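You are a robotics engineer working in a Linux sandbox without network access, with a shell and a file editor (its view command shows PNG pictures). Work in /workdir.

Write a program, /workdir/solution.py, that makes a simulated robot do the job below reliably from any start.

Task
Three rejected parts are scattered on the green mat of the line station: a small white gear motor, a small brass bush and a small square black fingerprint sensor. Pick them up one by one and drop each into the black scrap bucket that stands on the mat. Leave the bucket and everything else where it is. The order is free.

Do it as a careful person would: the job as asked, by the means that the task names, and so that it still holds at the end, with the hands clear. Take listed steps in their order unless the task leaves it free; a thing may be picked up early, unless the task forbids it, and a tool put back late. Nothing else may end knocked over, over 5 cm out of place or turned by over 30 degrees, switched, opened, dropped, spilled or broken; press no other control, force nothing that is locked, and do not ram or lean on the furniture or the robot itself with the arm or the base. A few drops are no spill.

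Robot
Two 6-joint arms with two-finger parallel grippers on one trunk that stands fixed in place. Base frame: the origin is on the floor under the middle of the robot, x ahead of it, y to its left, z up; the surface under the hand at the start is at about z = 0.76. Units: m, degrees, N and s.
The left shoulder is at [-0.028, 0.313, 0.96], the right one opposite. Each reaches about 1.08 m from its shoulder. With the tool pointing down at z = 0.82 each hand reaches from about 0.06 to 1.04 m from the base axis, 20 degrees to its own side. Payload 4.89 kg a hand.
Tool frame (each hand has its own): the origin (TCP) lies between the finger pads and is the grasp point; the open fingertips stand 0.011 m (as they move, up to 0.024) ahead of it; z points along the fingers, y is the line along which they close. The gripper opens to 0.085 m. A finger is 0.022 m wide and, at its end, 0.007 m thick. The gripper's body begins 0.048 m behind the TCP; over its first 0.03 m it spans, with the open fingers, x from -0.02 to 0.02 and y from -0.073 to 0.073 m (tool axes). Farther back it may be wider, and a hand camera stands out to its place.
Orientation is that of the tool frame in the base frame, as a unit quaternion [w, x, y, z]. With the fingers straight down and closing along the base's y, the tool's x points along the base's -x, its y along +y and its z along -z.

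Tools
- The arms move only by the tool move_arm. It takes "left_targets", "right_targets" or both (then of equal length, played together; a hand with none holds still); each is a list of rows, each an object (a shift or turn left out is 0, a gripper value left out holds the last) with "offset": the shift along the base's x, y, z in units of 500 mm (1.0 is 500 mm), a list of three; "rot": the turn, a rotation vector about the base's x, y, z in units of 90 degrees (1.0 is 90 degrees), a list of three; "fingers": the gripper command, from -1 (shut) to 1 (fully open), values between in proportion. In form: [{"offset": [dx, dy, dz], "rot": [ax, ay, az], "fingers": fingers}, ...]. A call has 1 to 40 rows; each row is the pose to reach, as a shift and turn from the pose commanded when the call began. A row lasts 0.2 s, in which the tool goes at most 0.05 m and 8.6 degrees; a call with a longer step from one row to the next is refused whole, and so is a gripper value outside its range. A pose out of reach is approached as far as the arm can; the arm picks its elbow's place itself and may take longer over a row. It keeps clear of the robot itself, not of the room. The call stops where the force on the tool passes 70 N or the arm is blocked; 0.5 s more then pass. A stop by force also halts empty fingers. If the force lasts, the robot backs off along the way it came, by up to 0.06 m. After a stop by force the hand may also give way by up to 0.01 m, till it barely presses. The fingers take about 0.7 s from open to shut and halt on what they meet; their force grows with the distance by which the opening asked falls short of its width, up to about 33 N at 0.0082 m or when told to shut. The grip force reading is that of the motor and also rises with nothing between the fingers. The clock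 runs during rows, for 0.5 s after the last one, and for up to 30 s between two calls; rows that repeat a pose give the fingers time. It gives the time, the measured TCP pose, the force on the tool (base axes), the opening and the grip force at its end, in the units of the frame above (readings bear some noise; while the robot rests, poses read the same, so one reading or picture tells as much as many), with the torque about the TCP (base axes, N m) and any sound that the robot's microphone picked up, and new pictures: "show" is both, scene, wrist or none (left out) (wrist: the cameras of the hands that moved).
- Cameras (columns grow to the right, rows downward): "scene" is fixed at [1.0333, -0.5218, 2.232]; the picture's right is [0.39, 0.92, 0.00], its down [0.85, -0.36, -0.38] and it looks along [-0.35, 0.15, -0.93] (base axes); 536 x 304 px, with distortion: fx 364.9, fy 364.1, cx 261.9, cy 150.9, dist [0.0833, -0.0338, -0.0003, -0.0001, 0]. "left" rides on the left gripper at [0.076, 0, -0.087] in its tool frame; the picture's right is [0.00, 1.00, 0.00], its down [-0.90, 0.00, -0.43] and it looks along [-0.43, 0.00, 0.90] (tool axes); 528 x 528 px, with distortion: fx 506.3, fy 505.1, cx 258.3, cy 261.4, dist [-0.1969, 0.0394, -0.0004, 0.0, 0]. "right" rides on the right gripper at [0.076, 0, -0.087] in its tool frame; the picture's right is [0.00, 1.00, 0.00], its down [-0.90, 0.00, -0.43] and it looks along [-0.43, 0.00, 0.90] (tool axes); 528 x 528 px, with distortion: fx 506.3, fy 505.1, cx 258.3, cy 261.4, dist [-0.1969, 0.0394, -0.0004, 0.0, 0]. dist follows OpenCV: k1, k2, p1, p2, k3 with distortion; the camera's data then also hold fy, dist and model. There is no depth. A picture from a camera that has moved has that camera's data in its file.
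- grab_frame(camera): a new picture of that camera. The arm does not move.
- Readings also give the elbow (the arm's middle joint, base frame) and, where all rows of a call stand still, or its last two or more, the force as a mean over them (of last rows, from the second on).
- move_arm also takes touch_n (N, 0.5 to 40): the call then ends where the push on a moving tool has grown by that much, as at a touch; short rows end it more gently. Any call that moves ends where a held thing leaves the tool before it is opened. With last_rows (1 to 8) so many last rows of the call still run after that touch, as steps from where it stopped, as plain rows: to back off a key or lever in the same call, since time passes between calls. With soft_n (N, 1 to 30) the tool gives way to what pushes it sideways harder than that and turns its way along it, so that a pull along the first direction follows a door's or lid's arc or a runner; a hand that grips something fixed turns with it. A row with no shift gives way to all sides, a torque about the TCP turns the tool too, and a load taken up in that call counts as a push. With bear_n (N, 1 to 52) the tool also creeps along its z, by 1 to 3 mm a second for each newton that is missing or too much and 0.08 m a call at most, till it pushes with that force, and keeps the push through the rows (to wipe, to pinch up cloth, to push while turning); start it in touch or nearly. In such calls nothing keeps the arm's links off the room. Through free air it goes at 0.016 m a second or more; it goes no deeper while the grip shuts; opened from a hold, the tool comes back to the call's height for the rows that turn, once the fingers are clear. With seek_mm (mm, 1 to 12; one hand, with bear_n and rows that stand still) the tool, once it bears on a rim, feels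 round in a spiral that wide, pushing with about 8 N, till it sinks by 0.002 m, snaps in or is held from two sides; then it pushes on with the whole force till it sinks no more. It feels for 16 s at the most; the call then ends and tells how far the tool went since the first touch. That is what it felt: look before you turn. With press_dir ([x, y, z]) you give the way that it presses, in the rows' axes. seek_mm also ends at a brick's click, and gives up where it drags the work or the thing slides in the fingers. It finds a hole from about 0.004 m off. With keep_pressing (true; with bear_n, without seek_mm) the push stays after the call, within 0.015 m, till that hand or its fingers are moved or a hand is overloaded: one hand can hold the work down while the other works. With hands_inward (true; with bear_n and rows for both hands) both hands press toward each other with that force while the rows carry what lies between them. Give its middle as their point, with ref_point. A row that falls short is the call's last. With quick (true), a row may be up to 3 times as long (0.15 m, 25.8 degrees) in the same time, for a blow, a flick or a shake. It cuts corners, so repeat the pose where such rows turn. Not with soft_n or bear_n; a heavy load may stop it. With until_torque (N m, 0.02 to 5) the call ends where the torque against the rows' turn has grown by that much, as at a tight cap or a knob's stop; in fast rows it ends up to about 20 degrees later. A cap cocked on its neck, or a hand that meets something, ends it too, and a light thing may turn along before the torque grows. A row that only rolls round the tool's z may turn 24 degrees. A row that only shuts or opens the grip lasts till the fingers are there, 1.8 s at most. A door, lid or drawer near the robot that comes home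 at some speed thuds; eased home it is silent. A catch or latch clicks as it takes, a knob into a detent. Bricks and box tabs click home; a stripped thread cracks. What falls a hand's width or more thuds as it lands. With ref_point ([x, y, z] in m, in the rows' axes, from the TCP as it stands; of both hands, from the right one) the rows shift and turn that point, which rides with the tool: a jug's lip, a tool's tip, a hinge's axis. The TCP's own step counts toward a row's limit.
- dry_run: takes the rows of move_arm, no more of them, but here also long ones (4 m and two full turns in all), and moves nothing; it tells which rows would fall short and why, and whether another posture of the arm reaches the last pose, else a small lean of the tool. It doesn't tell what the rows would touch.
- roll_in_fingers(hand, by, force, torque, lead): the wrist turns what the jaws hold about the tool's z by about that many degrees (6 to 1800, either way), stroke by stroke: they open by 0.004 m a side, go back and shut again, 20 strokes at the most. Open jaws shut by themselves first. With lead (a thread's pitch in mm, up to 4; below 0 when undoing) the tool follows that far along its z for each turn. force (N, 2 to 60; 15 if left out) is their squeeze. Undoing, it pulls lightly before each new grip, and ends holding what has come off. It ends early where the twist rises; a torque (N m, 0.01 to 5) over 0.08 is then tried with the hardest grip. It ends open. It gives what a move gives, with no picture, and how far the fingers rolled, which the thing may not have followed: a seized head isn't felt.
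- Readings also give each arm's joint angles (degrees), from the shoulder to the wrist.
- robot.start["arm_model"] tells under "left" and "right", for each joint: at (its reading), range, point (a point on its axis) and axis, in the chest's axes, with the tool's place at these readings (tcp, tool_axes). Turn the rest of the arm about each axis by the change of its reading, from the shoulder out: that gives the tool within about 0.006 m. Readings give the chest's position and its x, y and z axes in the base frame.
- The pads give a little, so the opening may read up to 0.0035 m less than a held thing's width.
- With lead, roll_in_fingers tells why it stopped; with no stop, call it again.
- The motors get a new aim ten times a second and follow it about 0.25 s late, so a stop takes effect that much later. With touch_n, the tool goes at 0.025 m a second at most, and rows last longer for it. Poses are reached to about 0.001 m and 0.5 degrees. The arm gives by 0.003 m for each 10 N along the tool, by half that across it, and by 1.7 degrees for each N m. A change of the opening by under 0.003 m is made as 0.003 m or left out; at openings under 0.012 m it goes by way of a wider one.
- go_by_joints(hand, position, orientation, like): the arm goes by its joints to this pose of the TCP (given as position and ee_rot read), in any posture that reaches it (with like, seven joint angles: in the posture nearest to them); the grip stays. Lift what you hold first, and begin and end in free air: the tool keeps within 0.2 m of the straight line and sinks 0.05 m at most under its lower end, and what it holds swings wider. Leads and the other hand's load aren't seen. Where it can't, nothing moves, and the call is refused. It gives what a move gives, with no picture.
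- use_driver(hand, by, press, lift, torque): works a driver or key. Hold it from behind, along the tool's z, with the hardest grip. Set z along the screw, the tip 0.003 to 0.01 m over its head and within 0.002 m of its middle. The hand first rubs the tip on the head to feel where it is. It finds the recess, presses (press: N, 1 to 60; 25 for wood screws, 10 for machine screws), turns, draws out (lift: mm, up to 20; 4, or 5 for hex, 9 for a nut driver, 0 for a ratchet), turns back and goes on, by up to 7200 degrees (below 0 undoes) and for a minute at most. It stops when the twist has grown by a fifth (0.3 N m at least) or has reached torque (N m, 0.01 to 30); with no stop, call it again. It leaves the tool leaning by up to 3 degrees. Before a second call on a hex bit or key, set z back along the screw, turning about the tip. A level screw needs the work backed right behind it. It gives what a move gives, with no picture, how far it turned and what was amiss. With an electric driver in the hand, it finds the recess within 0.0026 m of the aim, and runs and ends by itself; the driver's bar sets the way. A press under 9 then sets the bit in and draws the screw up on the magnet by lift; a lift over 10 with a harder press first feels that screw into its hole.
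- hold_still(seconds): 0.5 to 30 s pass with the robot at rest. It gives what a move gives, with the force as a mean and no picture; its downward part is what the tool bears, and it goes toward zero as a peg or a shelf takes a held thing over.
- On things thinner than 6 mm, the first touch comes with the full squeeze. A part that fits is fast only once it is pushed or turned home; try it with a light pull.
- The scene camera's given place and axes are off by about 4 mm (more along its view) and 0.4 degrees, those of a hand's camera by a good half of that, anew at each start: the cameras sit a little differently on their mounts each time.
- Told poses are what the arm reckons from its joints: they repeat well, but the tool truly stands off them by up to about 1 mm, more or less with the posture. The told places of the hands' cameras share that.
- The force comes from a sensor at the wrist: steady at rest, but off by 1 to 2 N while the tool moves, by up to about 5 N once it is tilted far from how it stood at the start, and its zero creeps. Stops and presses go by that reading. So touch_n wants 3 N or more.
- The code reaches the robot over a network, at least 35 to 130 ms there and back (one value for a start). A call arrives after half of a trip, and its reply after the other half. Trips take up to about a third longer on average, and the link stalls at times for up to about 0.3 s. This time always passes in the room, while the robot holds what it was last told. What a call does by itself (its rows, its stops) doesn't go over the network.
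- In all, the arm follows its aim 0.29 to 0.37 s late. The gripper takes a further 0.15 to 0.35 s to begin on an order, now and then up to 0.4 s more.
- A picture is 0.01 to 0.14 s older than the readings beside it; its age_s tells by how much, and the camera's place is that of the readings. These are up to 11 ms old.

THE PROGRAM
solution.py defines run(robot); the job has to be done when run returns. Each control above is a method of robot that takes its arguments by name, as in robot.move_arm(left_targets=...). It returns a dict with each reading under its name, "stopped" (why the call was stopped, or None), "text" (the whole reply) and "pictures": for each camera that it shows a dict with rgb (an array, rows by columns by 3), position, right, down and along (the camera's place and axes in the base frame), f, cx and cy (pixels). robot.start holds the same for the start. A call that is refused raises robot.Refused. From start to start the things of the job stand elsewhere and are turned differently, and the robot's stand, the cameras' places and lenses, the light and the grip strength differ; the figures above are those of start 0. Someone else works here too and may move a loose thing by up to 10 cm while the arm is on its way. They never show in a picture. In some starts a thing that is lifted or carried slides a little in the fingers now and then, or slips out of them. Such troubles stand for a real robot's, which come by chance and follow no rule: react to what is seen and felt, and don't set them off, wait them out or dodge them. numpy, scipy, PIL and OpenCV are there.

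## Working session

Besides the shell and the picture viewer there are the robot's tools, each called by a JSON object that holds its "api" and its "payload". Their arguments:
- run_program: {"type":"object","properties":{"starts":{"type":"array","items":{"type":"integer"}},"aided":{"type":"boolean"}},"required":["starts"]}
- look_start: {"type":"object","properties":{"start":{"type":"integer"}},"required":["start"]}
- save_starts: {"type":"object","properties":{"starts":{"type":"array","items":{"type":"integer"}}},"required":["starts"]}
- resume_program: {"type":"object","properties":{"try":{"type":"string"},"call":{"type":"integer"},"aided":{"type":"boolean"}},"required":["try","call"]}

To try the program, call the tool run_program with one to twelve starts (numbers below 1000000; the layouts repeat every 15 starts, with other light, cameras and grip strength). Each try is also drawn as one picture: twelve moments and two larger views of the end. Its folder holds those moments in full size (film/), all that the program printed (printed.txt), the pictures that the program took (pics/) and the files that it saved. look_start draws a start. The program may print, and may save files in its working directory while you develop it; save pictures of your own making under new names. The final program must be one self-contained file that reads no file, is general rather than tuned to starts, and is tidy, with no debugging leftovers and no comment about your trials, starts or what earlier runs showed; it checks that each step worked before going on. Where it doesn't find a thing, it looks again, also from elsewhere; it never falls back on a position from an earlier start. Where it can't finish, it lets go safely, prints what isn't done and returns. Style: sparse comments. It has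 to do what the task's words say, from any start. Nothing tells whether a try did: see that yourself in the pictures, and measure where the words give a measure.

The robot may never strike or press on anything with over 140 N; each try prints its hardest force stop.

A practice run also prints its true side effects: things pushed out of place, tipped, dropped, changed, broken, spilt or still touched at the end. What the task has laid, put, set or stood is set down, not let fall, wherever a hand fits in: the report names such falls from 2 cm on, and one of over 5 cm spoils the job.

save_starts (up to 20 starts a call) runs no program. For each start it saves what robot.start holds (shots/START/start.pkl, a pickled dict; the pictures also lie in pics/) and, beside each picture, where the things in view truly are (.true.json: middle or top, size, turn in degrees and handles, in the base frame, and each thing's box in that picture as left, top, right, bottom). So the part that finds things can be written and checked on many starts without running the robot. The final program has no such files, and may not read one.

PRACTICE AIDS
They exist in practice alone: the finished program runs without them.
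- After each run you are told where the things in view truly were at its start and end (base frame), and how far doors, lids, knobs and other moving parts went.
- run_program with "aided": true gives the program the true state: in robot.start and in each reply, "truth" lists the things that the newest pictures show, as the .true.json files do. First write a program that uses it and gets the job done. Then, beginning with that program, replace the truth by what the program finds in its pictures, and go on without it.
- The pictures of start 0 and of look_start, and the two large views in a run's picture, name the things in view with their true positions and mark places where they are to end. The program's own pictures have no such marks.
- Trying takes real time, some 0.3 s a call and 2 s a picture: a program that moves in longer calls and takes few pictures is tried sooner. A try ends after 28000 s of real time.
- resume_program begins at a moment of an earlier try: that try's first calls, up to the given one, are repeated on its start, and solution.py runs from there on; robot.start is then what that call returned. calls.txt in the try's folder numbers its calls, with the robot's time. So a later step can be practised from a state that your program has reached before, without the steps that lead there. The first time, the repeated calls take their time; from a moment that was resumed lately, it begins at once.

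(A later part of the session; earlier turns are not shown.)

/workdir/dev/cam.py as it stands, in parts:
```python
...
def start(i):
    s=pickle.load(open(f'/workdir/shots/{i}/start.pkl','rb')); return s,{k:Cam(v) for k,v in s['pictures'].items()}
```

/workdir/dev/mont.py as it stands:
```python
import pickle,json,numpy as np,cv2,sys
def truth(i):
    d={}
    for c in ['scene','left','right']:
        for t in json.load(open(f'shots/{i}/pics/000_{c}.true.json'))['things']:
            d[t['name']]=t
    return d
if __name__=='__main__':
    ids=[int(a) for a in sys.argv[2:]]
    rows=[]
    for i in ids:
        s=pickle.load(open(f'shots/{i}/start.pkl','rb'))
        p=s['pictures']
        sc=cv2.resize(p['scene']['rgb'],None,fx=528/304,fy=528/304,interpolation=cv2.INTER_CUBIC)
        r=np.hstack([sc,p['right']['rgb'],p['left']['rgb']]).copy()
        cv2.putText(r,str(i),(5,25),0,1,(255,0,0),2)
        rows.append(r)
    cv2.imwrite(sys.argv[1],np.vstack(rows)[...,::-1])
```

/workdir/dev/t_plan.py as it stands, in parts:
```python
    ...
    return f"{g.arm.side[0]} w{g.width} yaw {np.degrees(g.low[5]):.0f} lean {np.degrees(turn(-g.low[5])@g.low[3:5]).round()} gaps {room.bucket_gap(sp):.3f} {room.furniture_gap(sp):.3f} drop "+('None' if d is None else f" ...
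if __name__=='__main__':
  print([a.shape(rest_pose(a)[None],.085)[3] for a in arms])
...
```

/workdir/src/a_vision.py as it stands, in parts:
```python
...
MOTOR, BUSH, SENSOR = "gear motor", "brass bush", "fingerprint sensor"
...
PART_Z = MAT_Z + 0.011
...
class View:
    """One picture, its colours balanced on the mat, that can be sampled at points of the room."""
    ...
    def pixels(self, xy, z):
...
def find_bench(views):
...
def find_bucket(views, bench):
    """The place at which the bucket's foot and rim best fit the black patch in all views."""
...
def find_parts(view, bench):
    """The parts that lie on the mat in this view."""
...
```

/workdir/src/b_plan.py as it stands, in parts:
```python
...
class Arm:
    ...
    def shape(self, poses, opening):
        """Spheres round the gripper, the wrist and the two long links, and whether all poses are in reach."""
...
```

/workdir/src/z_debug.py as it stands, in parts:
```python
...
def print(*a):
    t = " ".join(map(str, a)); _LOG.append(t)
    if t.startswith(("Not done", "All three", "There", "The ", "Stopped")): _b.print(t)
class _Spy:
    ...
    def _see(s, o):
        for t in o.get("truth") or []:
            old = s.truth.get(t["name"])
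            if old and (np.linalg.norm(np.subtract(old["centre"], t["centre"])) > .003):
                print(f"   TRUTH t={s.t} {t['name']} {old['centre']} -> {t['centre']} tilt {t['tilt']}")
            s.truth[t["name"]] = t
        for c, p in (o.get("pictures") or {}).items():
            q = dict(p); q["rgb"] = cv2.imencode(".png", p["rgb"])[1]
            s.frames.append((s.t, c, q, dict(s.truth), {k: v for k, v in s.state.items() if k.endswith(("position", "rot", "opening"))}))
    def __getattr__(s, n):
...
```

```bash
cd /workdir && cat > dev/fr.py <<'E'
import sys,pickle,cv2,numpy as np
def frames(run):
    F=pickle.load(open(f'/workdir/runs/{run}/frames.pkl','rb'))
    for f in F: f[2]['rgb']=cv2.imdecode(f[2]['rgb'],1)
    return F
if __name__=='__main__':
    F=frames(sys.argv[1])
    if len(sys.argv)==2:
        for i,f in enumerate(F):
            if f[1]!='scene': print(i,f[0],f[1],np.round(f[2]['position'],3))
    else:
        ims=[]
        for i in sys.argv[3:]:
            im=F[int(i)][2]['rgb']
            if im.shape[0]!=528: im=cv2.resize(im,None,fx=528/304,fy=528/304)[:528,200:728]
            im=im.copy(); cv2.putText(im,i,(5,25),0,1,(255,0,0),2); ims.append(im)
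        while len(ims)%3: ims.append(0*ims[0])
        cv2.imwrite(sys.argv[2],np.vstack([np.hstack(ims[k:k+3]) for k in range(0,len(ims),3)])[...,::-1])
E
python3 dev/fr.py 008_start5 | awk '$2<320' | head -80; cat dev/../shots/5/pics/000_scene.true.json | head -c 2500
```

```text
1 0 right [ 0.253 -0.493  1.399]
2 0 left [ 0.312 -0.015  1.342]
3 4.0 left [ 0.284 -0.1    1.347]
4 4.0 right [ 0.254 -0.62   1.347]
6 13.2 left [ 0.724 -0.139  1.214]
7 13.2 right [ 0.259 -0.891  1.256]
9 16.5 left [ 0.719 -0.14   0.973]
10 16.5 right [ 0.259 -0.891  1.256]
12 43.2 right [ 0.332 -0.194  1.2  ]
13 43.2 left [0.336 0.295 1.247]
15 46.3 right [ 0.324 -0.189  0.958]
16 46.3 left [0.336 0.295 1.247]
18 66.2 right [ 0.378 -0.59   1.213]
19 66.2 left [0.336 0.295 1.247]
21 69.4 right [ 0.382 -0.588  0.969]
22 69.4 left [0.336 0.295 1.247]
24 89.6 right [ 0.302 -0.833  1.326]
25 89.6 left [0.336 0.295 1.247]
27 93.3 right [ 0.305 -0.472  1.327]
28 93.3 left [0.336 0.295 1.247]
30 99.8 left [ 0.308 -0.113  1.328]
31 99.8 right [ 0.258 -0.89   1.255]
33 103.8 left [ 0.683 -0.234  1.214]
34 103.8 right [ 0.258 -0.89   1.255]
36 106.9 left [ 0.681 -0.23   0.973]
37 106.9 right [ 0.258 -0.89   1.255]
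39 133.8 right [ 0.318 -0.194  1.2  ]
40 133.8 left [0.336 0.294 1.249]
42 136.9 right [ 0.31  -0.188  0.958]
43 136.9 left [0.336 0.294 1.249]
45 155.9 right [ 0.473 -0.403  1.211]
46 155.9 left [0.336 0.294 1.249]
48 167.2 right [ 0.375 -0.587  1.212]
49 167.2 left [0.336 0.294 1.249]
51 170.3 right [ 0.38  -0.587  0.969]
52 170.3 left [0.336 0.294 1.249]
54 189.6 right [ 0.493 -0.329  1.212]
55 189.6 left [0.336 0.294 1.249]
57 201.8 right [ 0.302 -0.834  1.327]
58 201.8 left [0.336 0.294 1.249]
60 205.4 right [ 0.305 -0.472  1.327]
61 205.4 left [0.336 0.294 1.249]
63 212.0 left [ 0.308 -0.114  1.327]
64 212.0 right [ 0.258 -0.891  1.255]
66 221.1 right [ 0.546 -0.117  1.242]
67 221.1 left [0.336 0.294 1.247]
69 228.0 right [ 0.547 -0.646  1.242]
70 228.0 left [0.336 0.294 1.247]
72 237.1 right [ 0.777 -0.249  1.242]
73 237.1 left [0.336 0.294 1.247]
75 239.7 right [ 0.785 -0.457  1.242]
76 239.7 left [0.336 0.294 1.247]
78 245.5 right [ 0.318 -0.25   1.242]
79 245.5 left [0.336 0.294 1.248]
81 248.7 right [ 0.316 -0.514  1.242]
82 248.7 left [0.336 0.294 1.248]
84 253.0 right [ 0.609 -0.095  1.212]
85 253.0 left [0.336 0.294 1.248]
87 263.5 left [ 0.642 -0.182  1.158]
88 263.5 right [ 0.258 -0.892  1.256]
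90 266.8 left [ 0.642 -0.183  0.898]
91 266.8 right [ 0.258 -0.892  1.256]
93 276.1 right [ 0.302 -0.834  1.326]
94 276.1 left [0.336 0.295 1.247]
96 279.6 right [ 0.304 -0.473  1.326]
97 279.6 left [0.336 0.295 1.247]
99 286.2 left [ 0.308 -0.114  1.328]
100 286.2 right [ 0.26  -0.891  1.256]
102 295.2 right [ 0.547 -0.117  1.242]
103 295.2 left [0.335 0.295 1.246]
105 302.2 right [ 0.546 -0.647  1.242]
106 302.2 left [0.335 0.295 1.246]
108 311.5 right [ 0.777 -0.248  1.242]
109 311.5 left [0.335 0.295 1.246]
111 314.2 right [ 0.785 -0.456  1.242]
112 314.2 left [0.335 0.295 1.246]
{"time_s": 0.0, "things": [{"name": "gear motor", "centre": [0.768, -0.216, 0.771], "size": [0.032, 0.064, 0.022], "yaw": -38.0, "tilt": 0, "foot_top_z": [0.76, 0.782], "box": [337, 82, 350, 103]}, {"name": "scrap bin", "centre": [0.549, -0.38, 0.895], "size": [0.24, 0.24, 0.27], "yaw": 97.0, "tilt": 0, "foot_top_z": [0.76, 1.03], "box": [267, 102, 362, 196]}, {"name": "brass bush", "centre": [0.429, -0.165, 0.768], "size": [0.021, 0.021, 0.016], "yaw": 116.0, "tilt": 0, "foot_top_z": [0.76, 0.776], "box": [242, 111, 248, 118]}, {"name": "fingerprint sensor", "centre": [0.434, -0.648, 0.766], "size": [0.022, 0.022, 0.012], "yaw": 88.0, "tilt": 0, "foot_top_z": [0.76, 0.772], "box": [298, 249, 305, 257]}]}
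```

View /workdir/runs/008_start5/film.png

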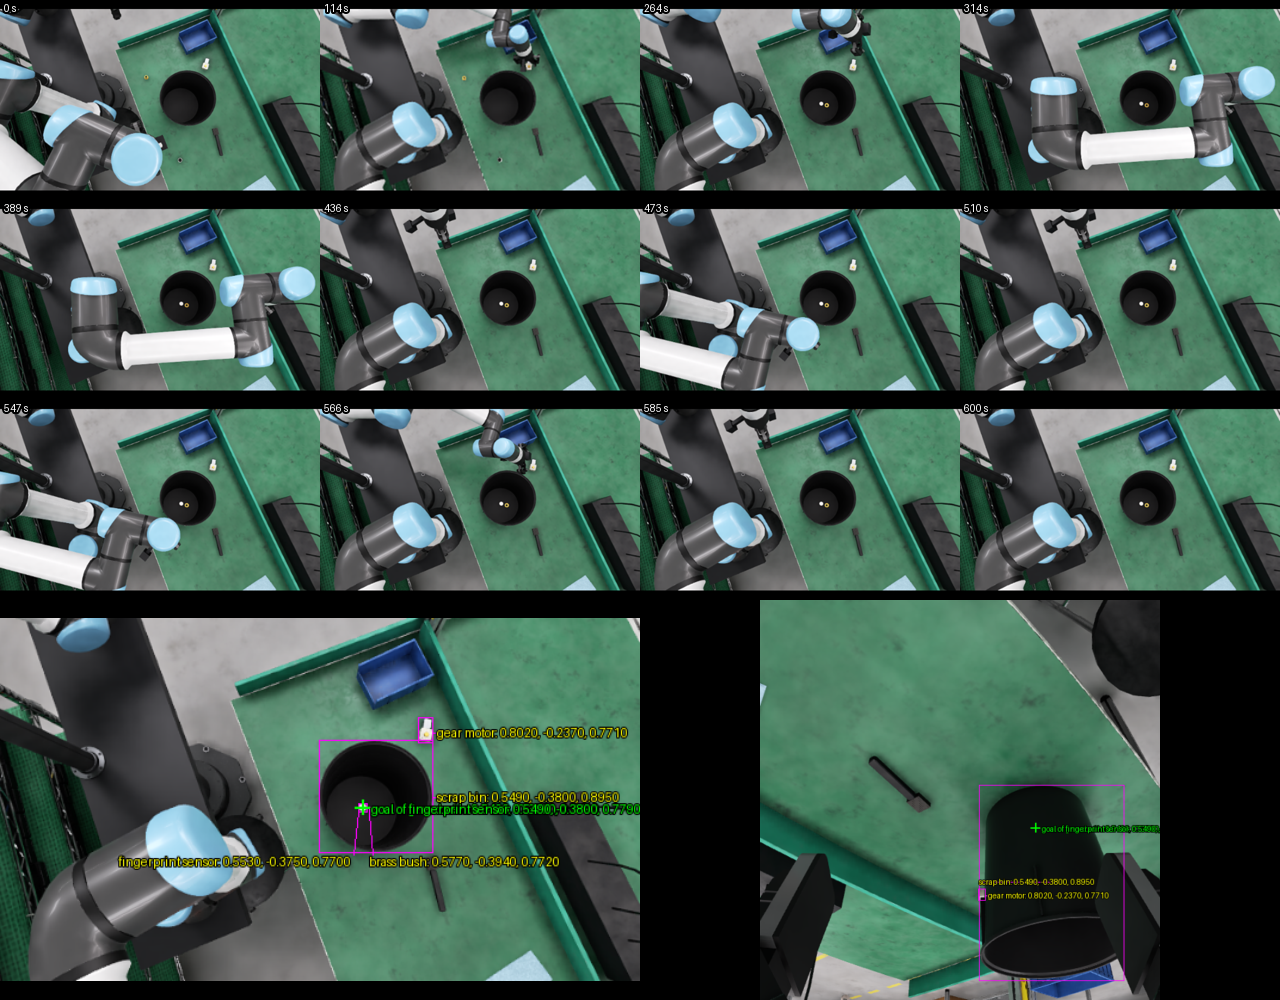

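```bash
cd /workdir && python3 dev/fr.py 008_start5 /tmp/m.png 9 36 84 87 90 72
```

```text
(no output)
```

View /tmp/m.png

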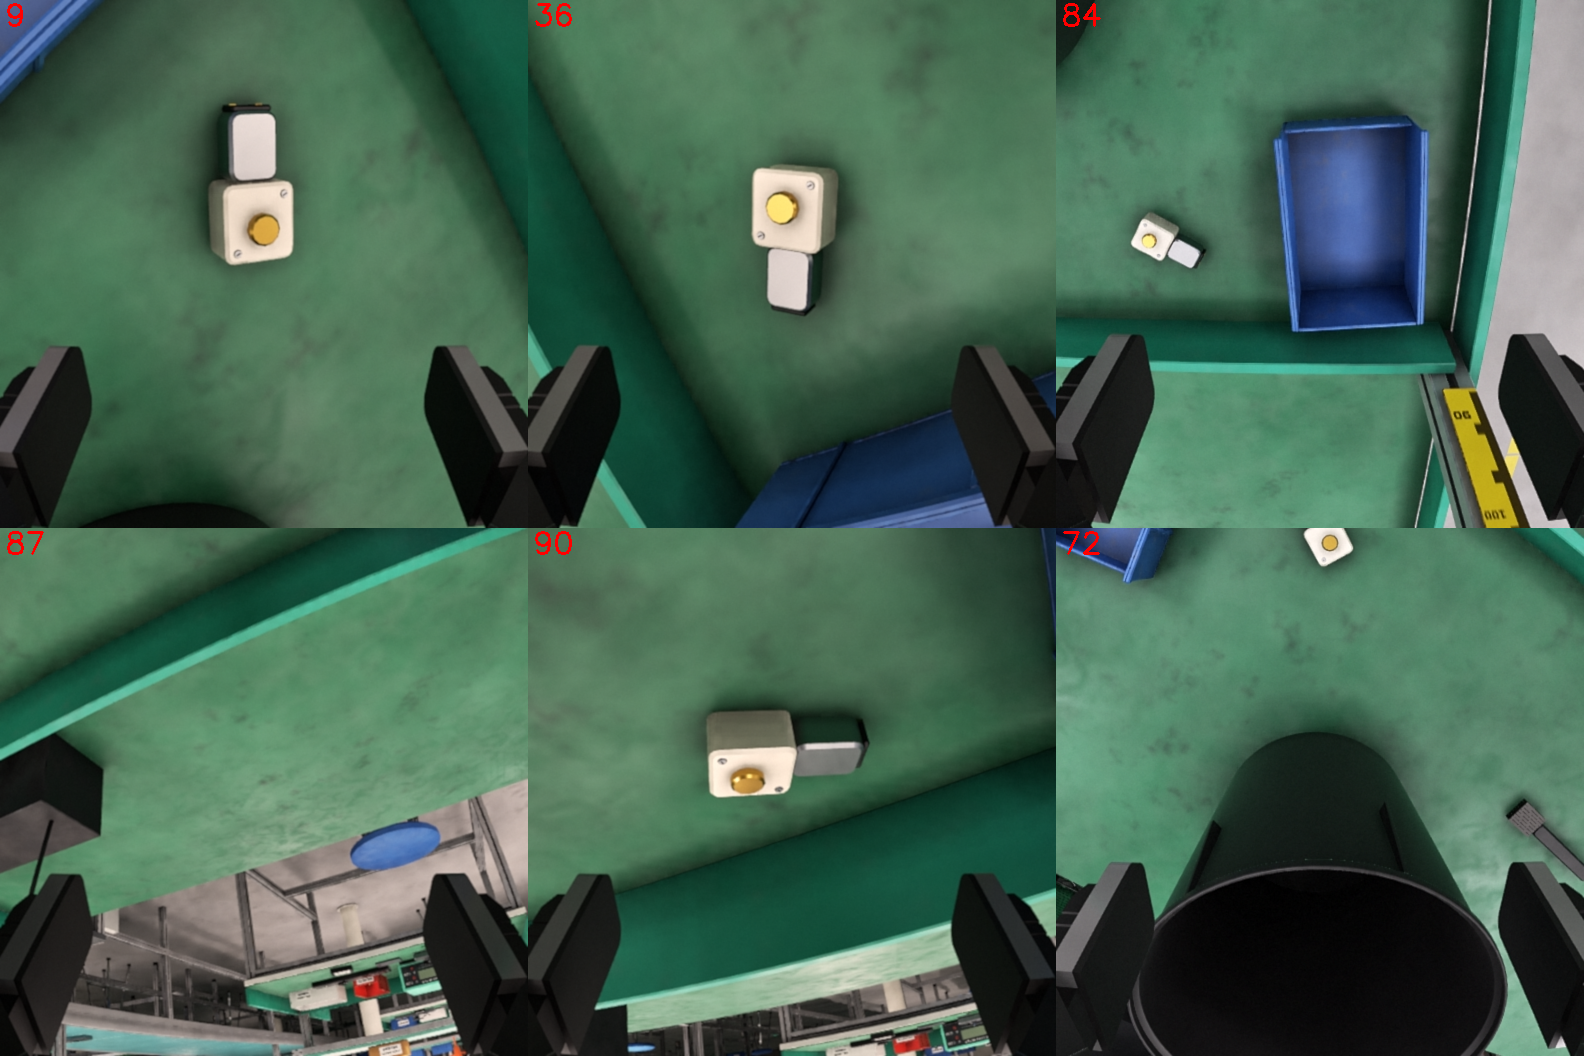

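```bash
cd /workdir && python3 -c "
import pickle
s=pickle.load(open('shots/0/start.pkl','rb'))
for k,v in s['arm_model']['left'].items(): print(k,v)
for k,v in s['arm_model']['right'].items(): print(k,v)
"; ls runs; cat > dev/t_fr.py <<'E'
import sys,glob,os;sys.path[:0]=['dev','src']
from a_vision import *
from fr import frames
import pickle
def bench_of(F):
    W=[View(f[2]) for f in F[:5] if f[1]!='scene']
    return find_bench(W)
rows=[]
for run in sorted(sum([glob.glob('runs/'+a) for a in sys.argv[1:]],[])):
    run=os.path.basename(run); F=frames(run); b=bench_of(F)
    for i,(t,c,p,T,st) in enumerate(F):
        if c=='scene' or t>330: continue
        v=View(p); P=find_parts(v,b)
        for q in P:
            if q.name not in T: continue
            e=q.xy-T[q.name]['centre'][:2]; sl=(q.xy-v.position[:2])/(v.position[2]-PART_Z); tn=np.linalg.norm(sl)
            if np.linalg.norm(e)>.015: print('FALSE',run,i,q.name,q.xy.round(3),round(q.length,3),round(q.width,3)); continue
            da=(np.degrees(q.angle)-T[q.name]['yaw']+90+180)%360-180
            rows.append((q.name,tn,q.distance,e@sl/tn,np.cross(sl/tn,e),q.length,q.width,da,run,i))
pickle.dump(rows,open('/tmp/rows.pkl','wb'))
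for n in (MOTOR,BUSH,SENSOR):
    R=np.array([r[1:8] for r in rows if r[0]==n]); print(n)
    for lo,hi in ((0,.2),(.2,.4),(.4,.6),(.6,.8),(.8,1.1),(1.1,3)):
        for near in (1,0):
            S=R[(R[:,0]>=lo)&(R[:,0]<hi)&((R[:,1]<.35)==near)]
            if len(S): print(f'  tan {lo}-{hi} near {near} n={len(S)} along {1e3*S[:,2].mean():.1f}+-{1e3*S[:,2].std():.1f} across {1e3*S[:,3].mean():.1f}+-{1e3*S[:,3].std():.1f} len {S[:,4].min():.3f}-{S[:,4].max():.3f} wid {S[:,5].min():.3f}-{S[:,5].max():.3f}', f'ang {np.abs(S[:,6]).max():.0f}' if n==MOTOR else '')
E
time python3 dev/t_fr.py '008_*' 2>&1 | grep -v Deprec
```

```text
at [39.46, 9.9, 0.0, 57.21, 67.12, 90.0, 39.46]
range [[-170.0, 170.0], [-95.0, 112.0], [0.0, 0.0], [2.0, 164.0], [-66.0, 273.0], [-170.0, 170.0], [-175.0, 175.0]]
point [[0.06, 0.42, 0.0], [-0.0277, 0.3135, 0.0], [-0.0277, 0.3135, 0.0], [0.112, 0.3682, 0.4187], [0.3908, 0.1386, 0.5712], [0.31, 0.0406, 0.5712], [0.3873, -0.023, 0.4712]]
axis [[0.0, 0.0, -1.0], [0.6356, 0.772, 0.0], [0.0, 0.0, 0.0], [0.6356, 0.772, 0.0], [-0.6356, -0.772, 0.0], [0.772, -0.6356, 0.0003], [-0.0002, 0.0002, 1.0]]
slides [False, False, False, False, False, False, False]
tcp [0.3873, -0.023, 0.3292]
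tool_axes [[-1.0, 0.0001, -0.0002], [0.0001, 1.0, -0.0002], [0.0002, -0.0002, -1.0]]
at [-30.3, -24.44, 0.0, 83.76, 59.18, 90.0, -30.37]
range [[-170.0, 170.0], [-95.0, 112.0], [0.0, 0.0], [2.0, 164.0], [-66.0, 273.0], [-170.0, 170.0], [-175.0, 175.0]]
point [[0.06, -0.42, 0.0], [0.1296, -0.3009, 0.0], [0.1296, -0.3009, 0.0], [-0.0883, -0.3252, 0.3869], [0.2028, -0.4953, 0.5869], [0.2669, -0.3857, 0.5869], [0.353, -0.436, 0.4867]]
axis [[0.0, 0.0, 1.0], [0.5045, 0.8634, 0.0], [0.0, 0.0, 0.0], [0.5045, 0.8634, 0.0], [-0.5045, -0.8634, 0.0], [-0.8634, 0.5045, 0.0026], [-0.0022, 0.0013, -1.0]]
slides [False, False, False, False, False, False, False]
tcp [0.3527, -0.4358, 0.3446]
tool_axes [[-1.0, -0.0012, 0.0022], [-0.0012, 1.0, 0.0013], [-0.0022, 0.0013, -1.0]]
002_start0
007_start0
008_start1
008_start10
008_start11
008_start12
008_start2
008_start3
008_start4
008_start5
008_start6
008_start7
008_start8
008_start9
  rows.append((q.name,tn,q.distance,e@sl/tn,np.cross(sl/tn,e),q.length,q.width,da,run,i))
FALSE 008_start10 4 gear motor [ 0.786 -0.884] 0.052 0.029
FALSE 008_start12 30 gear motor [ 0.812 -0.907] 0.083 0.018
FALSE 008_start2 24 fingerprint sensor [ 0.375 -1.039] 0.03 0.015
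FALSE 008_start3 30 gear motor [ 0.802 -0.902] 0.083 0.033
FALSE 008_start5 4 fingerprint sensor [ 0.797 -0.873] 0.019 0.012
FALSE 008_start9 4 gear motor [ 0.835 -0.886] 0.068 0.037
gear motor
  tan 0-0.2 near 1 n=1 along 4.4+-0.0 across -1.0+-0.0 len 0.067-0.067 wid 0.034-0.034 ang 0
  tan 0-0.2 near 0 n=9 along -0.7+-1.8 across -0.3+-1.7 len 0.067-0.069 wid 0.034-0.037 ang 1
  tan 0.2-0.4 near 1 n=1 along -0.6+-0.0 across 1.3+-0.0 len 0.073-0.073 wid 0.035-0.035 ang 1
  tan 0.2-0.4 near 0 n=16 along 0.9+-1.7 across -0.1+-2.5 len 0.067-0.075 wid 0.035-0.043 ang 3
  tan 0.4-0.6 near 1 n=8 along 2.2+-3.1 across 0.1+-2.3 len 0.069-0.082 wid 0.034-0.042 ang 6
  tan 0.4-0.6 near 0 n=11 along 0.0+-2.2 across 1.9+-1.9 len 0.070-0.075 wid 0.036-0.045 ang 6
  tan 0.6-0.8 near 1 n=2 along 2.3+-1.2 across -0.9+-0.3 len 0.069-0.071 wid 0.035-0.048 ang 0
  tan 0.6-0.8 near 0 n=12 along 0.8+-3.0 across -2.4+-3.8 len 0.068-0.080 wid 0.036-0.050 ang 8
  tan 0.8-1.1 near 1 n=1 along -1.7+-0.0 across -1.9+-0.0 len 0.076-0.076 wid 0.035-0.035 ang 0
  tan 0.8-1.1 near 0 n=7 along 0.8+-4.4 across 0.1+-1.6 len 0.068-0.080 wid 0.036-0.052 ang 4
  tan 1.1-3 near 0 n=2 along -3.1+-0.0 across -7.3+-0.1 len 0.086-0.086 wid 0.046-0.046 ang 8
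brass bush
  tan 0-0.2 near 0 n=10 along -0.5+-1.4 across -0.1+-2.2 len 0.023-0.024 wid 0.019-0.023 
  tan 0.2-0.4 near 1 n=7 along -0.1+-2.0 across 0.3+-1.9 len 0.025-0.026 wid 0.022-0.022 
  tan 0.2-0.4 near 0 n=20 along -0.4+-2.3 across 0.2+-2.8 len 0.023-0.027 wid 0.022-0.025 
  tan 0.4-0.6 near 1 n=3 along -3.2+-0.9 across 2.0+-1.9 len 0.027-0.029 wid 0.022-0.022 
  tan 0.4-0.6 near 0 n=17 along -1.6+-3.0 across 0.3+-2.8 len 0.027-0.031 wid 0.020-0.026 
  tan 0.6-0.8 near 1 n=2 along -3.1+-0.9 across -1.6+-0.9 len 0.031-0.031 wid 0.022-0.022 
  tan 0.6-0.8 near 0 n=6 along -2.7+-1.2 across 1.3+-2.1 len 0.030-0.032 wid 0.023-0.025 
  tan 0.8-1.1 near 1 n=2 along -3.1+-0.7 across -0.7+-0.7 len 0.035-0.036 wid 0.021-0.022 
  tan 0.8-1.1 near 0 n=41 along -0.3+-4.4 across 0.8+-2.6 len 0.023-0.038 wid 0.019-0.025 
fingerprint sensor
  tan 0-0.2 near 0 n=18 along -0.0+-2.1 across 0.2+-2.1 len 0.022-0.024 wid 0.022-0.023 
  tan 0.2-0.4 near 1 n=15 along -0.1+-2.0 across 0.0+-1.9 len 0.022-0.025 wid 0.021-0.023 
  tan 0.2-0.4 near 0 n=9 along -1.9+-2.4 across -0.4+-2.4 len 0.023-0.024 wid 0.022-0.023 
  tan 0.4-0.6 near 0 n=9 along -0.2+-3.0 across 0.1+-2.2 len 0.024-0.025 wid 0.022-0.024 
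  tan 0.6-0.8 near 0 n=7 along -1.0+-1.4 across 2.7+-0.4 len 0.024-0.027 wid 0.023-0.024 
  tan 0.8-1.1 near 0 n=3 along -3.5+-0.1 across 1.3+-0.0 len 0.022-0.023 wid 0.020-0.021 
real	0m33.081s
user	0m31.477s
sys	0m2.792s
```

```bash
cd /workdir && cat > dev/crop.py <<'E'
import sys;sys.path[:0]=['dev','src']
from a_vision import *
from fr import frames
def crop(p,xy,r=70,size=280):
    v=View(p); u,w=[int(a[0,0]) for a in v.pixels(np.array(xy)[None,None],PART_Z)]
    im=cv2.copyMakeBorder(p['rgb'],r+20,r+20,r+20,r+20,cv2.BORDER_CONSTANT)[w+20:w+20+2*r,u+20:u+20+2*r]
    return cv2.resize(im,(size,size),interpolation=cv2.INTER_CUBIC)
def sheet(ims,path,n=5):
    ims=list(ims)
    while len(ims)%n: ims.append(0*ims[0])
    cv2.imwrite(path,np.vstack([np.hstack(ims[k:k+n]) for k in range(0,len(ims),n)])[...,::-1])
E
python3 - <<'E'
import sys;sys.path[:0]=['dev','src']
from crop import *
L=[('008_start10',4,(.786,-.884)),('008_start12',30,(.812,-.907)),('008_start2',24,(.375,-1.039)),('008_start3',30,(.802,-.902)),('008_start5',4,(.797,-.873)),('008_start9',4,(.835,-.886))]
ims=[crop(frames(r)[i][2],xy,90,400) for r,i,xy in L]
F=frames('008_start5')
ims+=[cv2.resize(F[i][2]['rgb'],(400,400)) for i in (45,54)]
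sheet(ims,'/tmp/m.png',4)
E
```

```text
(no output)
```

View /tmp/m.png

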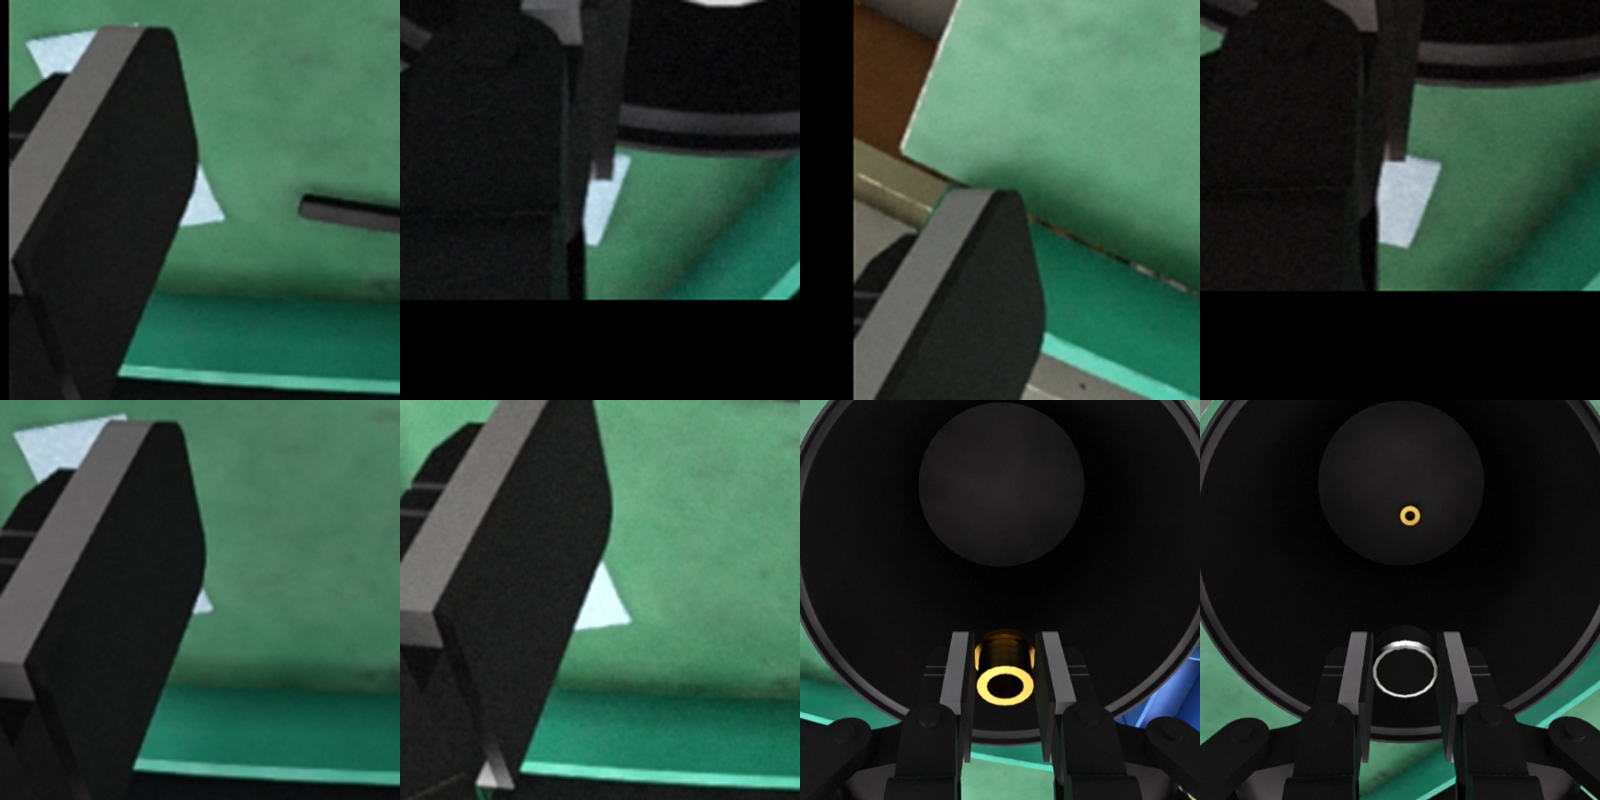

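```bash
cd /workdir && for s in 1 2 3 4 5 6 7 8 9 10 11 12; do echo -n "$s: "; grep -E "^(look|survey)" runs/008_start$s/log.txt | head -12 | sed 's/.*err//' | tr -d '\n'; echo; done; python3 - <<'E'
import pickle,numpy as np,sys
sys.path[:0]=['dev']
from mont import truth
from scipy.spatial.transform import Rotation as R
A=[]
for i in range(100):
    s=pickle.load(open(f'shots/{i}/start.pkl','rb'))
    for h in ('left','right'):
        p=s['pictures'][h]; q=s[h+'_ee_rot']; M=R.from_quat([*q[1:],q[0]]).as_matrix()
        A.append([*(M.T@(np.array(p['position'])-s[h+'_position'])),*(M.T@p['along']),p['f'],p['cx'],p['cy'],p['dist'][0],*p['rgb'].shape[:2]])
A=np.array(A); print(A.min(0).round(3),A.max(0).round(3),sep='\n')
for i in range(15):
    T=truth(i); print(i,[(k[:5],T[k]['centre'][:2]) for k in sorted(T)],T['gear motor']['yaw'])
E
python3 dev/t_plan.py
```

```text
1:  [-2. -3.] [-1. -4.] [-0. -5.] [ 0. -3.] [-2. -1.] [-2.  1.] [-1.  1.] [-1. -0.] [-1. -1.] [-1.  0.]
2:  [-5.  1.] [-4.  2.] [-3.  3.] [-3.  3.] [-3.  3.] [-2.  4.] [-2.  4.] [-2.  4.] [-2.  4.] [-2.  4.]
3:  [-5. -0.] [13. -6.] [13. -6.] [13. -6.] [13. -6.] [13. -6.] [13. -6.] [13. -6.] [13. -6.] [13. -6.]
4:  [-5.  2.] [-4.  3.] [-2.  2.] [-2.  1.] [-2.  1.] [-2.  1.] [-2.  1.] [-2.  1.] [-2.  1.] [-2.  1.] [-2.  1.] [-2.  1.]
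5:  [-2.  0.] [-1. -1.] [-2. -1.] [-2. -2.] [-2. -2.] [-2. -2.] [-2. -3.] [-2. -3.] [-2. -3.] [-2. -3.] [-2. -4.] [-2. -4.]
6:  [-7.  1.] [-7.  3.] [-7.  4.] [-7.  5.] [-7.  6.] [-7.  6.] [-7.  6.] [-7.  7.] [-7.  7.] [-7.  7.]
7:  [-4. -1.] [-2. -4.] [-1. -6.] [-1. -3.] [ 0. -6.] [-0. -7.] [-0. -4.] [-1. -6.] [ 0. -7.] [-1. -7.]
8:  [ 5. -2.] [ 6. -1.] [ 7. -0.] [6. 0.] [ 6. -1.] [4. 3.] [3. 5.] [4. 4.] [3. 6.] [1. 9.] [2. 6.] [-0.  9.]
9:  [-6.  4.] [-4.  4.] [-3.  4.] [-2.  4.] [-1.  3.] [-1.  3.] [-1.  4.] [-0.  3.] [-0.  3.] [-0.  2.]
10:  [-8. -2.] [-6. -1.] [-5.  0.] [-4. -0.] [-3.  0.] [-3.  2.] [-3.  1.] [-2.  1.] [-2.  1.] [-2.  0.]
11:  [-1.  8.] [0. 9.] [-0. 10.] [-1.  9.] [-1.  9.] [-1.  8.] [-1.  8.] [-1.  9.] [-1.  9.] [0. 9.]
12:  [-6. -1.] [-6. -0.] [-5. -0.] [-5.  0.] [-6.  1.] [-6.  1.] [-6.  2.] [-6.  2.] [-6.  3.] [-6.  3.]
[ 7.500e-02 -1.000e-03 -8.700e-02 -4.340e-01 -3.000e-03  9.010e-01
  5.063e+02  2.583e+02  2.614e+02 -1.970e-01  5.280e+02  5.280e+02]
[ 7.900e-02  1.000e-03 -8.600e-02 -4.280e-01  2.000e-03  9.040e-01
  5.063e+02  2.583e+02  2.614e+02 -1.970e-01  5.280e+02  5.280e+02]
0 [('brass', [0.471, -0.403]), ('finge', [0.605, -0.629]), ('gear ', [0.573, -0.024]), ('scrap', [0.786, -0.401])] 173.0
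1 [('brass', [0.332, -0.132]), ('finge', [0.391, -0.466]), ('gear ', [0.499, 0.0]), ('scrap', [0.494, -0.28])] 92.0
2 [('brass', [0.354, -0.175]), ('finge', [0.443, -0.737]), ('gear ', [0.369, -0.081]), ('scrap', [0.467, -0.379])] -117.0
3 [('brass', [0.35, -0.33]), ('finge', [0.424, -0.741]), ('gear ', [0.524, -0.278]), ('scrap', [0.622, -0.462])] -157.0
4 [('brass', [0.642, -0.255]), ('finge', [0.367, -0.728]), ('gear ', [0.436, -0.212]), ('scrap', [0.642, -0.493])] -151.0
5 [('brass', [0.429, -0.165]), ('finge', [0.434, -0.648]), ('gear ', [0.768, -0.216]), ('scrap', [0.549, -0.38])] -38.0
6 [('brass', [0.384, -0.191]), ('finge', [0.353, -0.888]), ('gear ', [0.389, -0.1]), ('scrap', [0.613, -0.403])] 177.0
7 [('brass', [0.495, -0.134]), ('finge', [0.35, -0.616]), ('gear ', [0.427, -0.01]), ('scrap', [0.627, -0.453])] -24.0
8 [('brass', [0.454, -0.165]), ('finge', [0.594, -0.811]), ('gear ', [0.723, -0.47]), ('scrap', [0.425, -0.535])] -129.0
9 [('brass', [0.591, -0.139]), ('finge', [0.405, -0.916]), ('gear ', [0.562, -0.279]), ('scrap', [0.671, -0.476])] -79.0
10 [('brass', [0.715, -0.304]), ('finge', [0.419, -0.725]), ('gear ', [0.565, -0.352]), ('scrap', [0.755, -0.471])] 42.0
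11 [('brass', [0.441, -0.114]), ('finge', [0.639, -0.721]), ('gear ', [0.546, -0.019]), ('scrap', [0.725, -0.338])] 157.0
12 [('brass', [0.414, -0.331]), ('finge', [0.441, -0.745]), ('gear ', [0.649, -0.16]), ('scrap', [0.654, -0.483])] -4.0
13 [('brass', [0.611, -0.003]), ('finge', [0.63, -0.449]), ('gear ', [0.377, -0.051]), ('scrap', [0.509, -0.26])] 15.0
14 [('brass', [0.466, -0.052]), ('finge', [0.392, -0.524]), ('gear ', [0.405, -0.182]), ('scrap', [0.541, -0.441])] 9.0
[np.True_, np.True_]
[0.11638863 0.37357873 1.37870148 0.046     ] [0.1122, 0.3679, 1.379]
[-0.09241604 -0.33099176  1.34655346  0.046     ] [-0.088, -0.3249, 1.3472]
0 gear  d 0.433 r w0.032 yaw 83 lean [0. 0.] gaps 0.139 0.022 drop 0.98 0 0.1s
0 brass d 0.315 r w0.021 yaw -15 lean [0. 0.] gaps 0.122 0.169 drop 0.98 0 0.1s
0 finge d 0.291 r w0.021 yaw -30 lean [0. 0.] gaps 0.094 0.090 drop 0.98 0 0.1s
1 gear  d 0.280 l w0.064 yaw -88 lean [0. 0.] gaps 0.085 0.020 drop 1.01 15 0.2s
1 brass d 0.219 r w0.021 yaw 15 lean [ 0. -8.] gaps 0.044 0.119 drop 0.98 0 0.1s
1 finge d 0.213 r w0.021 yaw 15 lean [0. 0.] gaps 0.030 0.184 drop 0.98 0 0.1s
2 gear  d 0.314 r w0.032 yaw -27 lean [  0. -16.] gaps 0.042 0.047 drop 0.98 0 0.1s
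2 brass d 0.233 r w0.021 yaw 15 lean [ -0. -16.] gaps 0.046 0.161 drop 0.98 0 0.1s
2 finge d 0.359 r w0.021 yaw -60 lean [0. 0.] gaps 0.083 0.171 drop 0.98 0 0.1s
3 gear  d 0.208 r w0.032 yaw -67 lean [0. 0.] gaps 0.026 0.143 drop 0.98 0 0.1s
3 brass d 0.302 r w0.021 yaw -15 lean [0. 0.] gaps 0.108 0.202 drop 0.98 0 0.1s
3 finge d 0.342 r w0.021 yaw -60 lean [0. 0.] gaps 0.144 0.175 drop 0.98 0 0.1s
4 gear  d 0.348 r w0.032 yaw -61 lean [0. 0.] gaps 0.129 0.118 drop 0.98 0 0.1s
4 brass d 0.238 r w0.021 yaw 15 lean [  0. -24.] gaps 0.028 0.016 drop 0.98 0 0.2s
4 finge d 0.362 r w0.021 yaw -60 lean [0. 0.] gaps 0.164 0.176 drop 0.98 0 0.1s
5 gear  d 0.274 l w0.032 yaw -128 lean [24.  8.] gaps 0.028 0.013 drop 1.04 30 0.4s
5 brass d 0.246 r w0.021 yaw 15 lean [ 0. -8.] gaps 0.033 0.149 drop 0.98 0 0.1s
5 finge d 0.292 r w0.021 yaw -45 lean [0. 0.] gaps 0.089 0.172 drop 0.98 0 0.1s
6 gear  d 0.377 r w0.032 yaw 87 lean [0. 0.] gaps 0.100 0.035 drop 0.98 0 0.1s
6 brass d 0.312 r w0.021 yaw 15 lean [0. 0.] gaps 0.114 0.121 drop 0.98 0 0.1s
6 finge d 0.550 r w0.021 yaw -75 lean [0. 0.] gaps 0.218 0.156 drop 0.98 0 0.1s
7 gear  d 0.486 r w0.032 yaw 66 lean [0. 0.] gaps 0.150 0.026 drop 0.98 0 0.1s
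7 brass d 0.345 r w0.021 yaw 15 lean [0. 0.] gaps 0.056 0.115 drop 0.98 0 0.1s
7 finge d 0.321 r w0.021 yaw -60 lean [0. 0.] gaps 0.124 0.202 drop 0.98 0 0.1s
8 gear  d 0.305 r w0.032 yaw -39 lean [-0. 16.] gaps 0.018 0.042 drop 0.98 0 0.1s
8 brass d 0.371 r w0.021 yaw 15 lean [0. 0.] gaps 0.025 0.102 drop 0.98 0 0.1s
8 finge d 0.324 r w0.021 yaw -45 lean [0. 0.] gaps 0.034 0.134 drop 0.98 0 0.1s
9 gear  d 0.225 r w0.032 yaw 11 lean [0. 0.] gaps 0.034 0.169 drop 0.98 0 0.1s
9 brass d 0.346 r w0.021 yaw 15 lean [0. 0.] gaps 0.041 0.089 drop 0.98 0 0.1s
9 finge d 0.514 r w0.021 yaw -75 lean [0. 0.] gaps 0.268 0.076 drop 0.98 0 0.1s
10 gear  d 0.224 r w0.032 yaw -48 lean [-0. -8.] gaps 0.044 0.172 drop 0.98 0 0.1s
10 brass d 0.172 r w0.021 yaw -30 lean [  0. -16.] gaps 0.021 0.084 drop 0.98 0 0.2s
10 finge d 0.421 r w0.021 yaw -60 lean [0. 0.] gaps 0.224 0.177 drop 0.98 0 0.1s
11 gear  d 0.366 r w0.032 yaw 67 lean [0. 0.] gaps 0.069 0.019 drop 0.98 0 0.1s
11 brass d 0.362 r w0.021 yaw 30 lean [0. 0.] gaps 0.147 0.103 drop 0.98 0 0.1s
11 finge d 0.393 r w0.021 yaw -45 lean [0. 0.] gaps 0.182 0.119 drop 0.98 0 0.1s
12 gear  d 0.323 r w0.064 yaw -4 lean [ -0. -16.] gaps 0.032 0.017 drop 0.98 0 0.1s
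12 brass d 0.284 r w0.021 yaw 0 lean [0. 0.] gaps 0.097 0.177 drop 0.98 0 0.1s
12 finge d 0.338 r w0.021 yaw -60 lean [0. 0.] gaps 0.142 0.172 drop 0.98 0 0.1s
13 gear  d 0.247 l w0.032 yaw -75 lean [0. 0.] gaps 0.043 0.034 drop 0.98 0 0.1s
13 brass d 0.277 l w0.021 yaw -75 lean [0. 0.] gaps 0.092 0.012 drop 0.98 0 0.3s
13 finge d 0.224 r w0.021 yaw -30 lean [ 0. 16.] gaps 0.031 0.112 drop 0.98 0 0.1s
14 gear  d 0.293 r w0.032 yaw 99 lean [0. 0.] gaps 0.035 0.127 drop 0.98 0 0.1s
14 brass d 0.396 r w0.021 yaw 75 lean [0. 0.] gaps 0.054 0.015 drop 0.98 0 0.1s
14 finge d 0.171 r w0.021 yaw 75 lean [  0. -16.] gaps 0.020 0.203 drop 0.98 0 0.3s
```

```bash
cd /workdir && cat > dev/t_bucket.py <<'E'
import sys,glob,os;sys.path[:0]=['dev','src']
from a_vision import *
from fr import frames
import time
E=[]
for run in sorted(sum([glob.glob('runs/'+a) for a in sys.argv[1:]],[])):
    run=os.path.basename(run); F=frames(run)
    W=[View(f[2]) for f in F[:5] if f[1]!='scene']; b=find_bench(W); msg=''
    for i in range(6,min(len(F),45)-2,3):
        if [f[1] for f in F[i:i+3]].count('scene')!=1: continue
        V=[View(f[2]) for f in F[i:i+3]]; T=F[i+2][3]['scrap bin']['centre'][:2]
        x=find_bucket(V,b); 
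        msg+=' None' if x is None else ' %d,%d'%tuple(np.round((x-T)*1000))
        if x is not None: E.append(np.linalg.norm(x-T))
    print(run,msg)
print(np.percentile(E,[50,90,100]).round(4))
E
python3 dev/t_bucket.py '007_*' '008_*'; python3 dev/fr.py 008_start3 /tmp/m.png 6 7 8 9 10 11
```

```text
007_start0  12,0 12,0 -3,3 -3,0 -6,0 12,0 -3,0 -3,3 12,0 12,0 -3,0
008_start1  1,-6 1,-6 1,0 -5,3 -2,6 1,0 -2,-3 -2,-3 1,3
008_start10  -2,1 -2,1 -2,-2 -2,1 -2,4 -2,-2 -2,1 -2,1 -2,-2
008_start11  2,11 -1,11 -1,8 -1,8 -1,8 -1,8 -1,11 -1,8 2,8
008_start12  -6,2 -3,-1 -6,2 -6,2 -6,2 -6,2 -6,2 -6,5 -6,2
008_start2  -2,4 -2,4 -2,4 -2,4 -2,4 -2,4 -2,4 -2,4 -2,4
008_start3  13,-6 13,-6 13,-6 13,-6 13,-6 13,-6 13,-6 13,-6 13,-6
008_start4  -2,5 1,-1 -2,-1 -2,2 -2,2 -2,-1 -2,2 -2,2 -2,-1 -2,2 -2,2 -2,-1
008_start5  1,-3 -2,-3 -2,-3 -2,-3 -2,-3 -2,-3 -2,-3 -2,-3 -2,-3 -2,-6 -2,-6 -2,-3 -2,-3
008_start6  -7,7 -7,7 -7,7 -7,7 -7,7 -7,7 -7,7 -7,7 -7,7
008_start7  2,-10 2,-10 -1,2 2,-10 -1,-10 -1,2 -1,-10 2,-10 -4,-7
008_start8  8,1 8,1 5,1 5,-2 2,10 -1,10 8,1 -1,10 -1,16 2,-2 -4,16 -4,16 2,-2
008_start9  0,4 0,4 0,4 0,1 0,4 0,4 0,1 0,4 0,1
[0.0052 0.012  0.0165]
```

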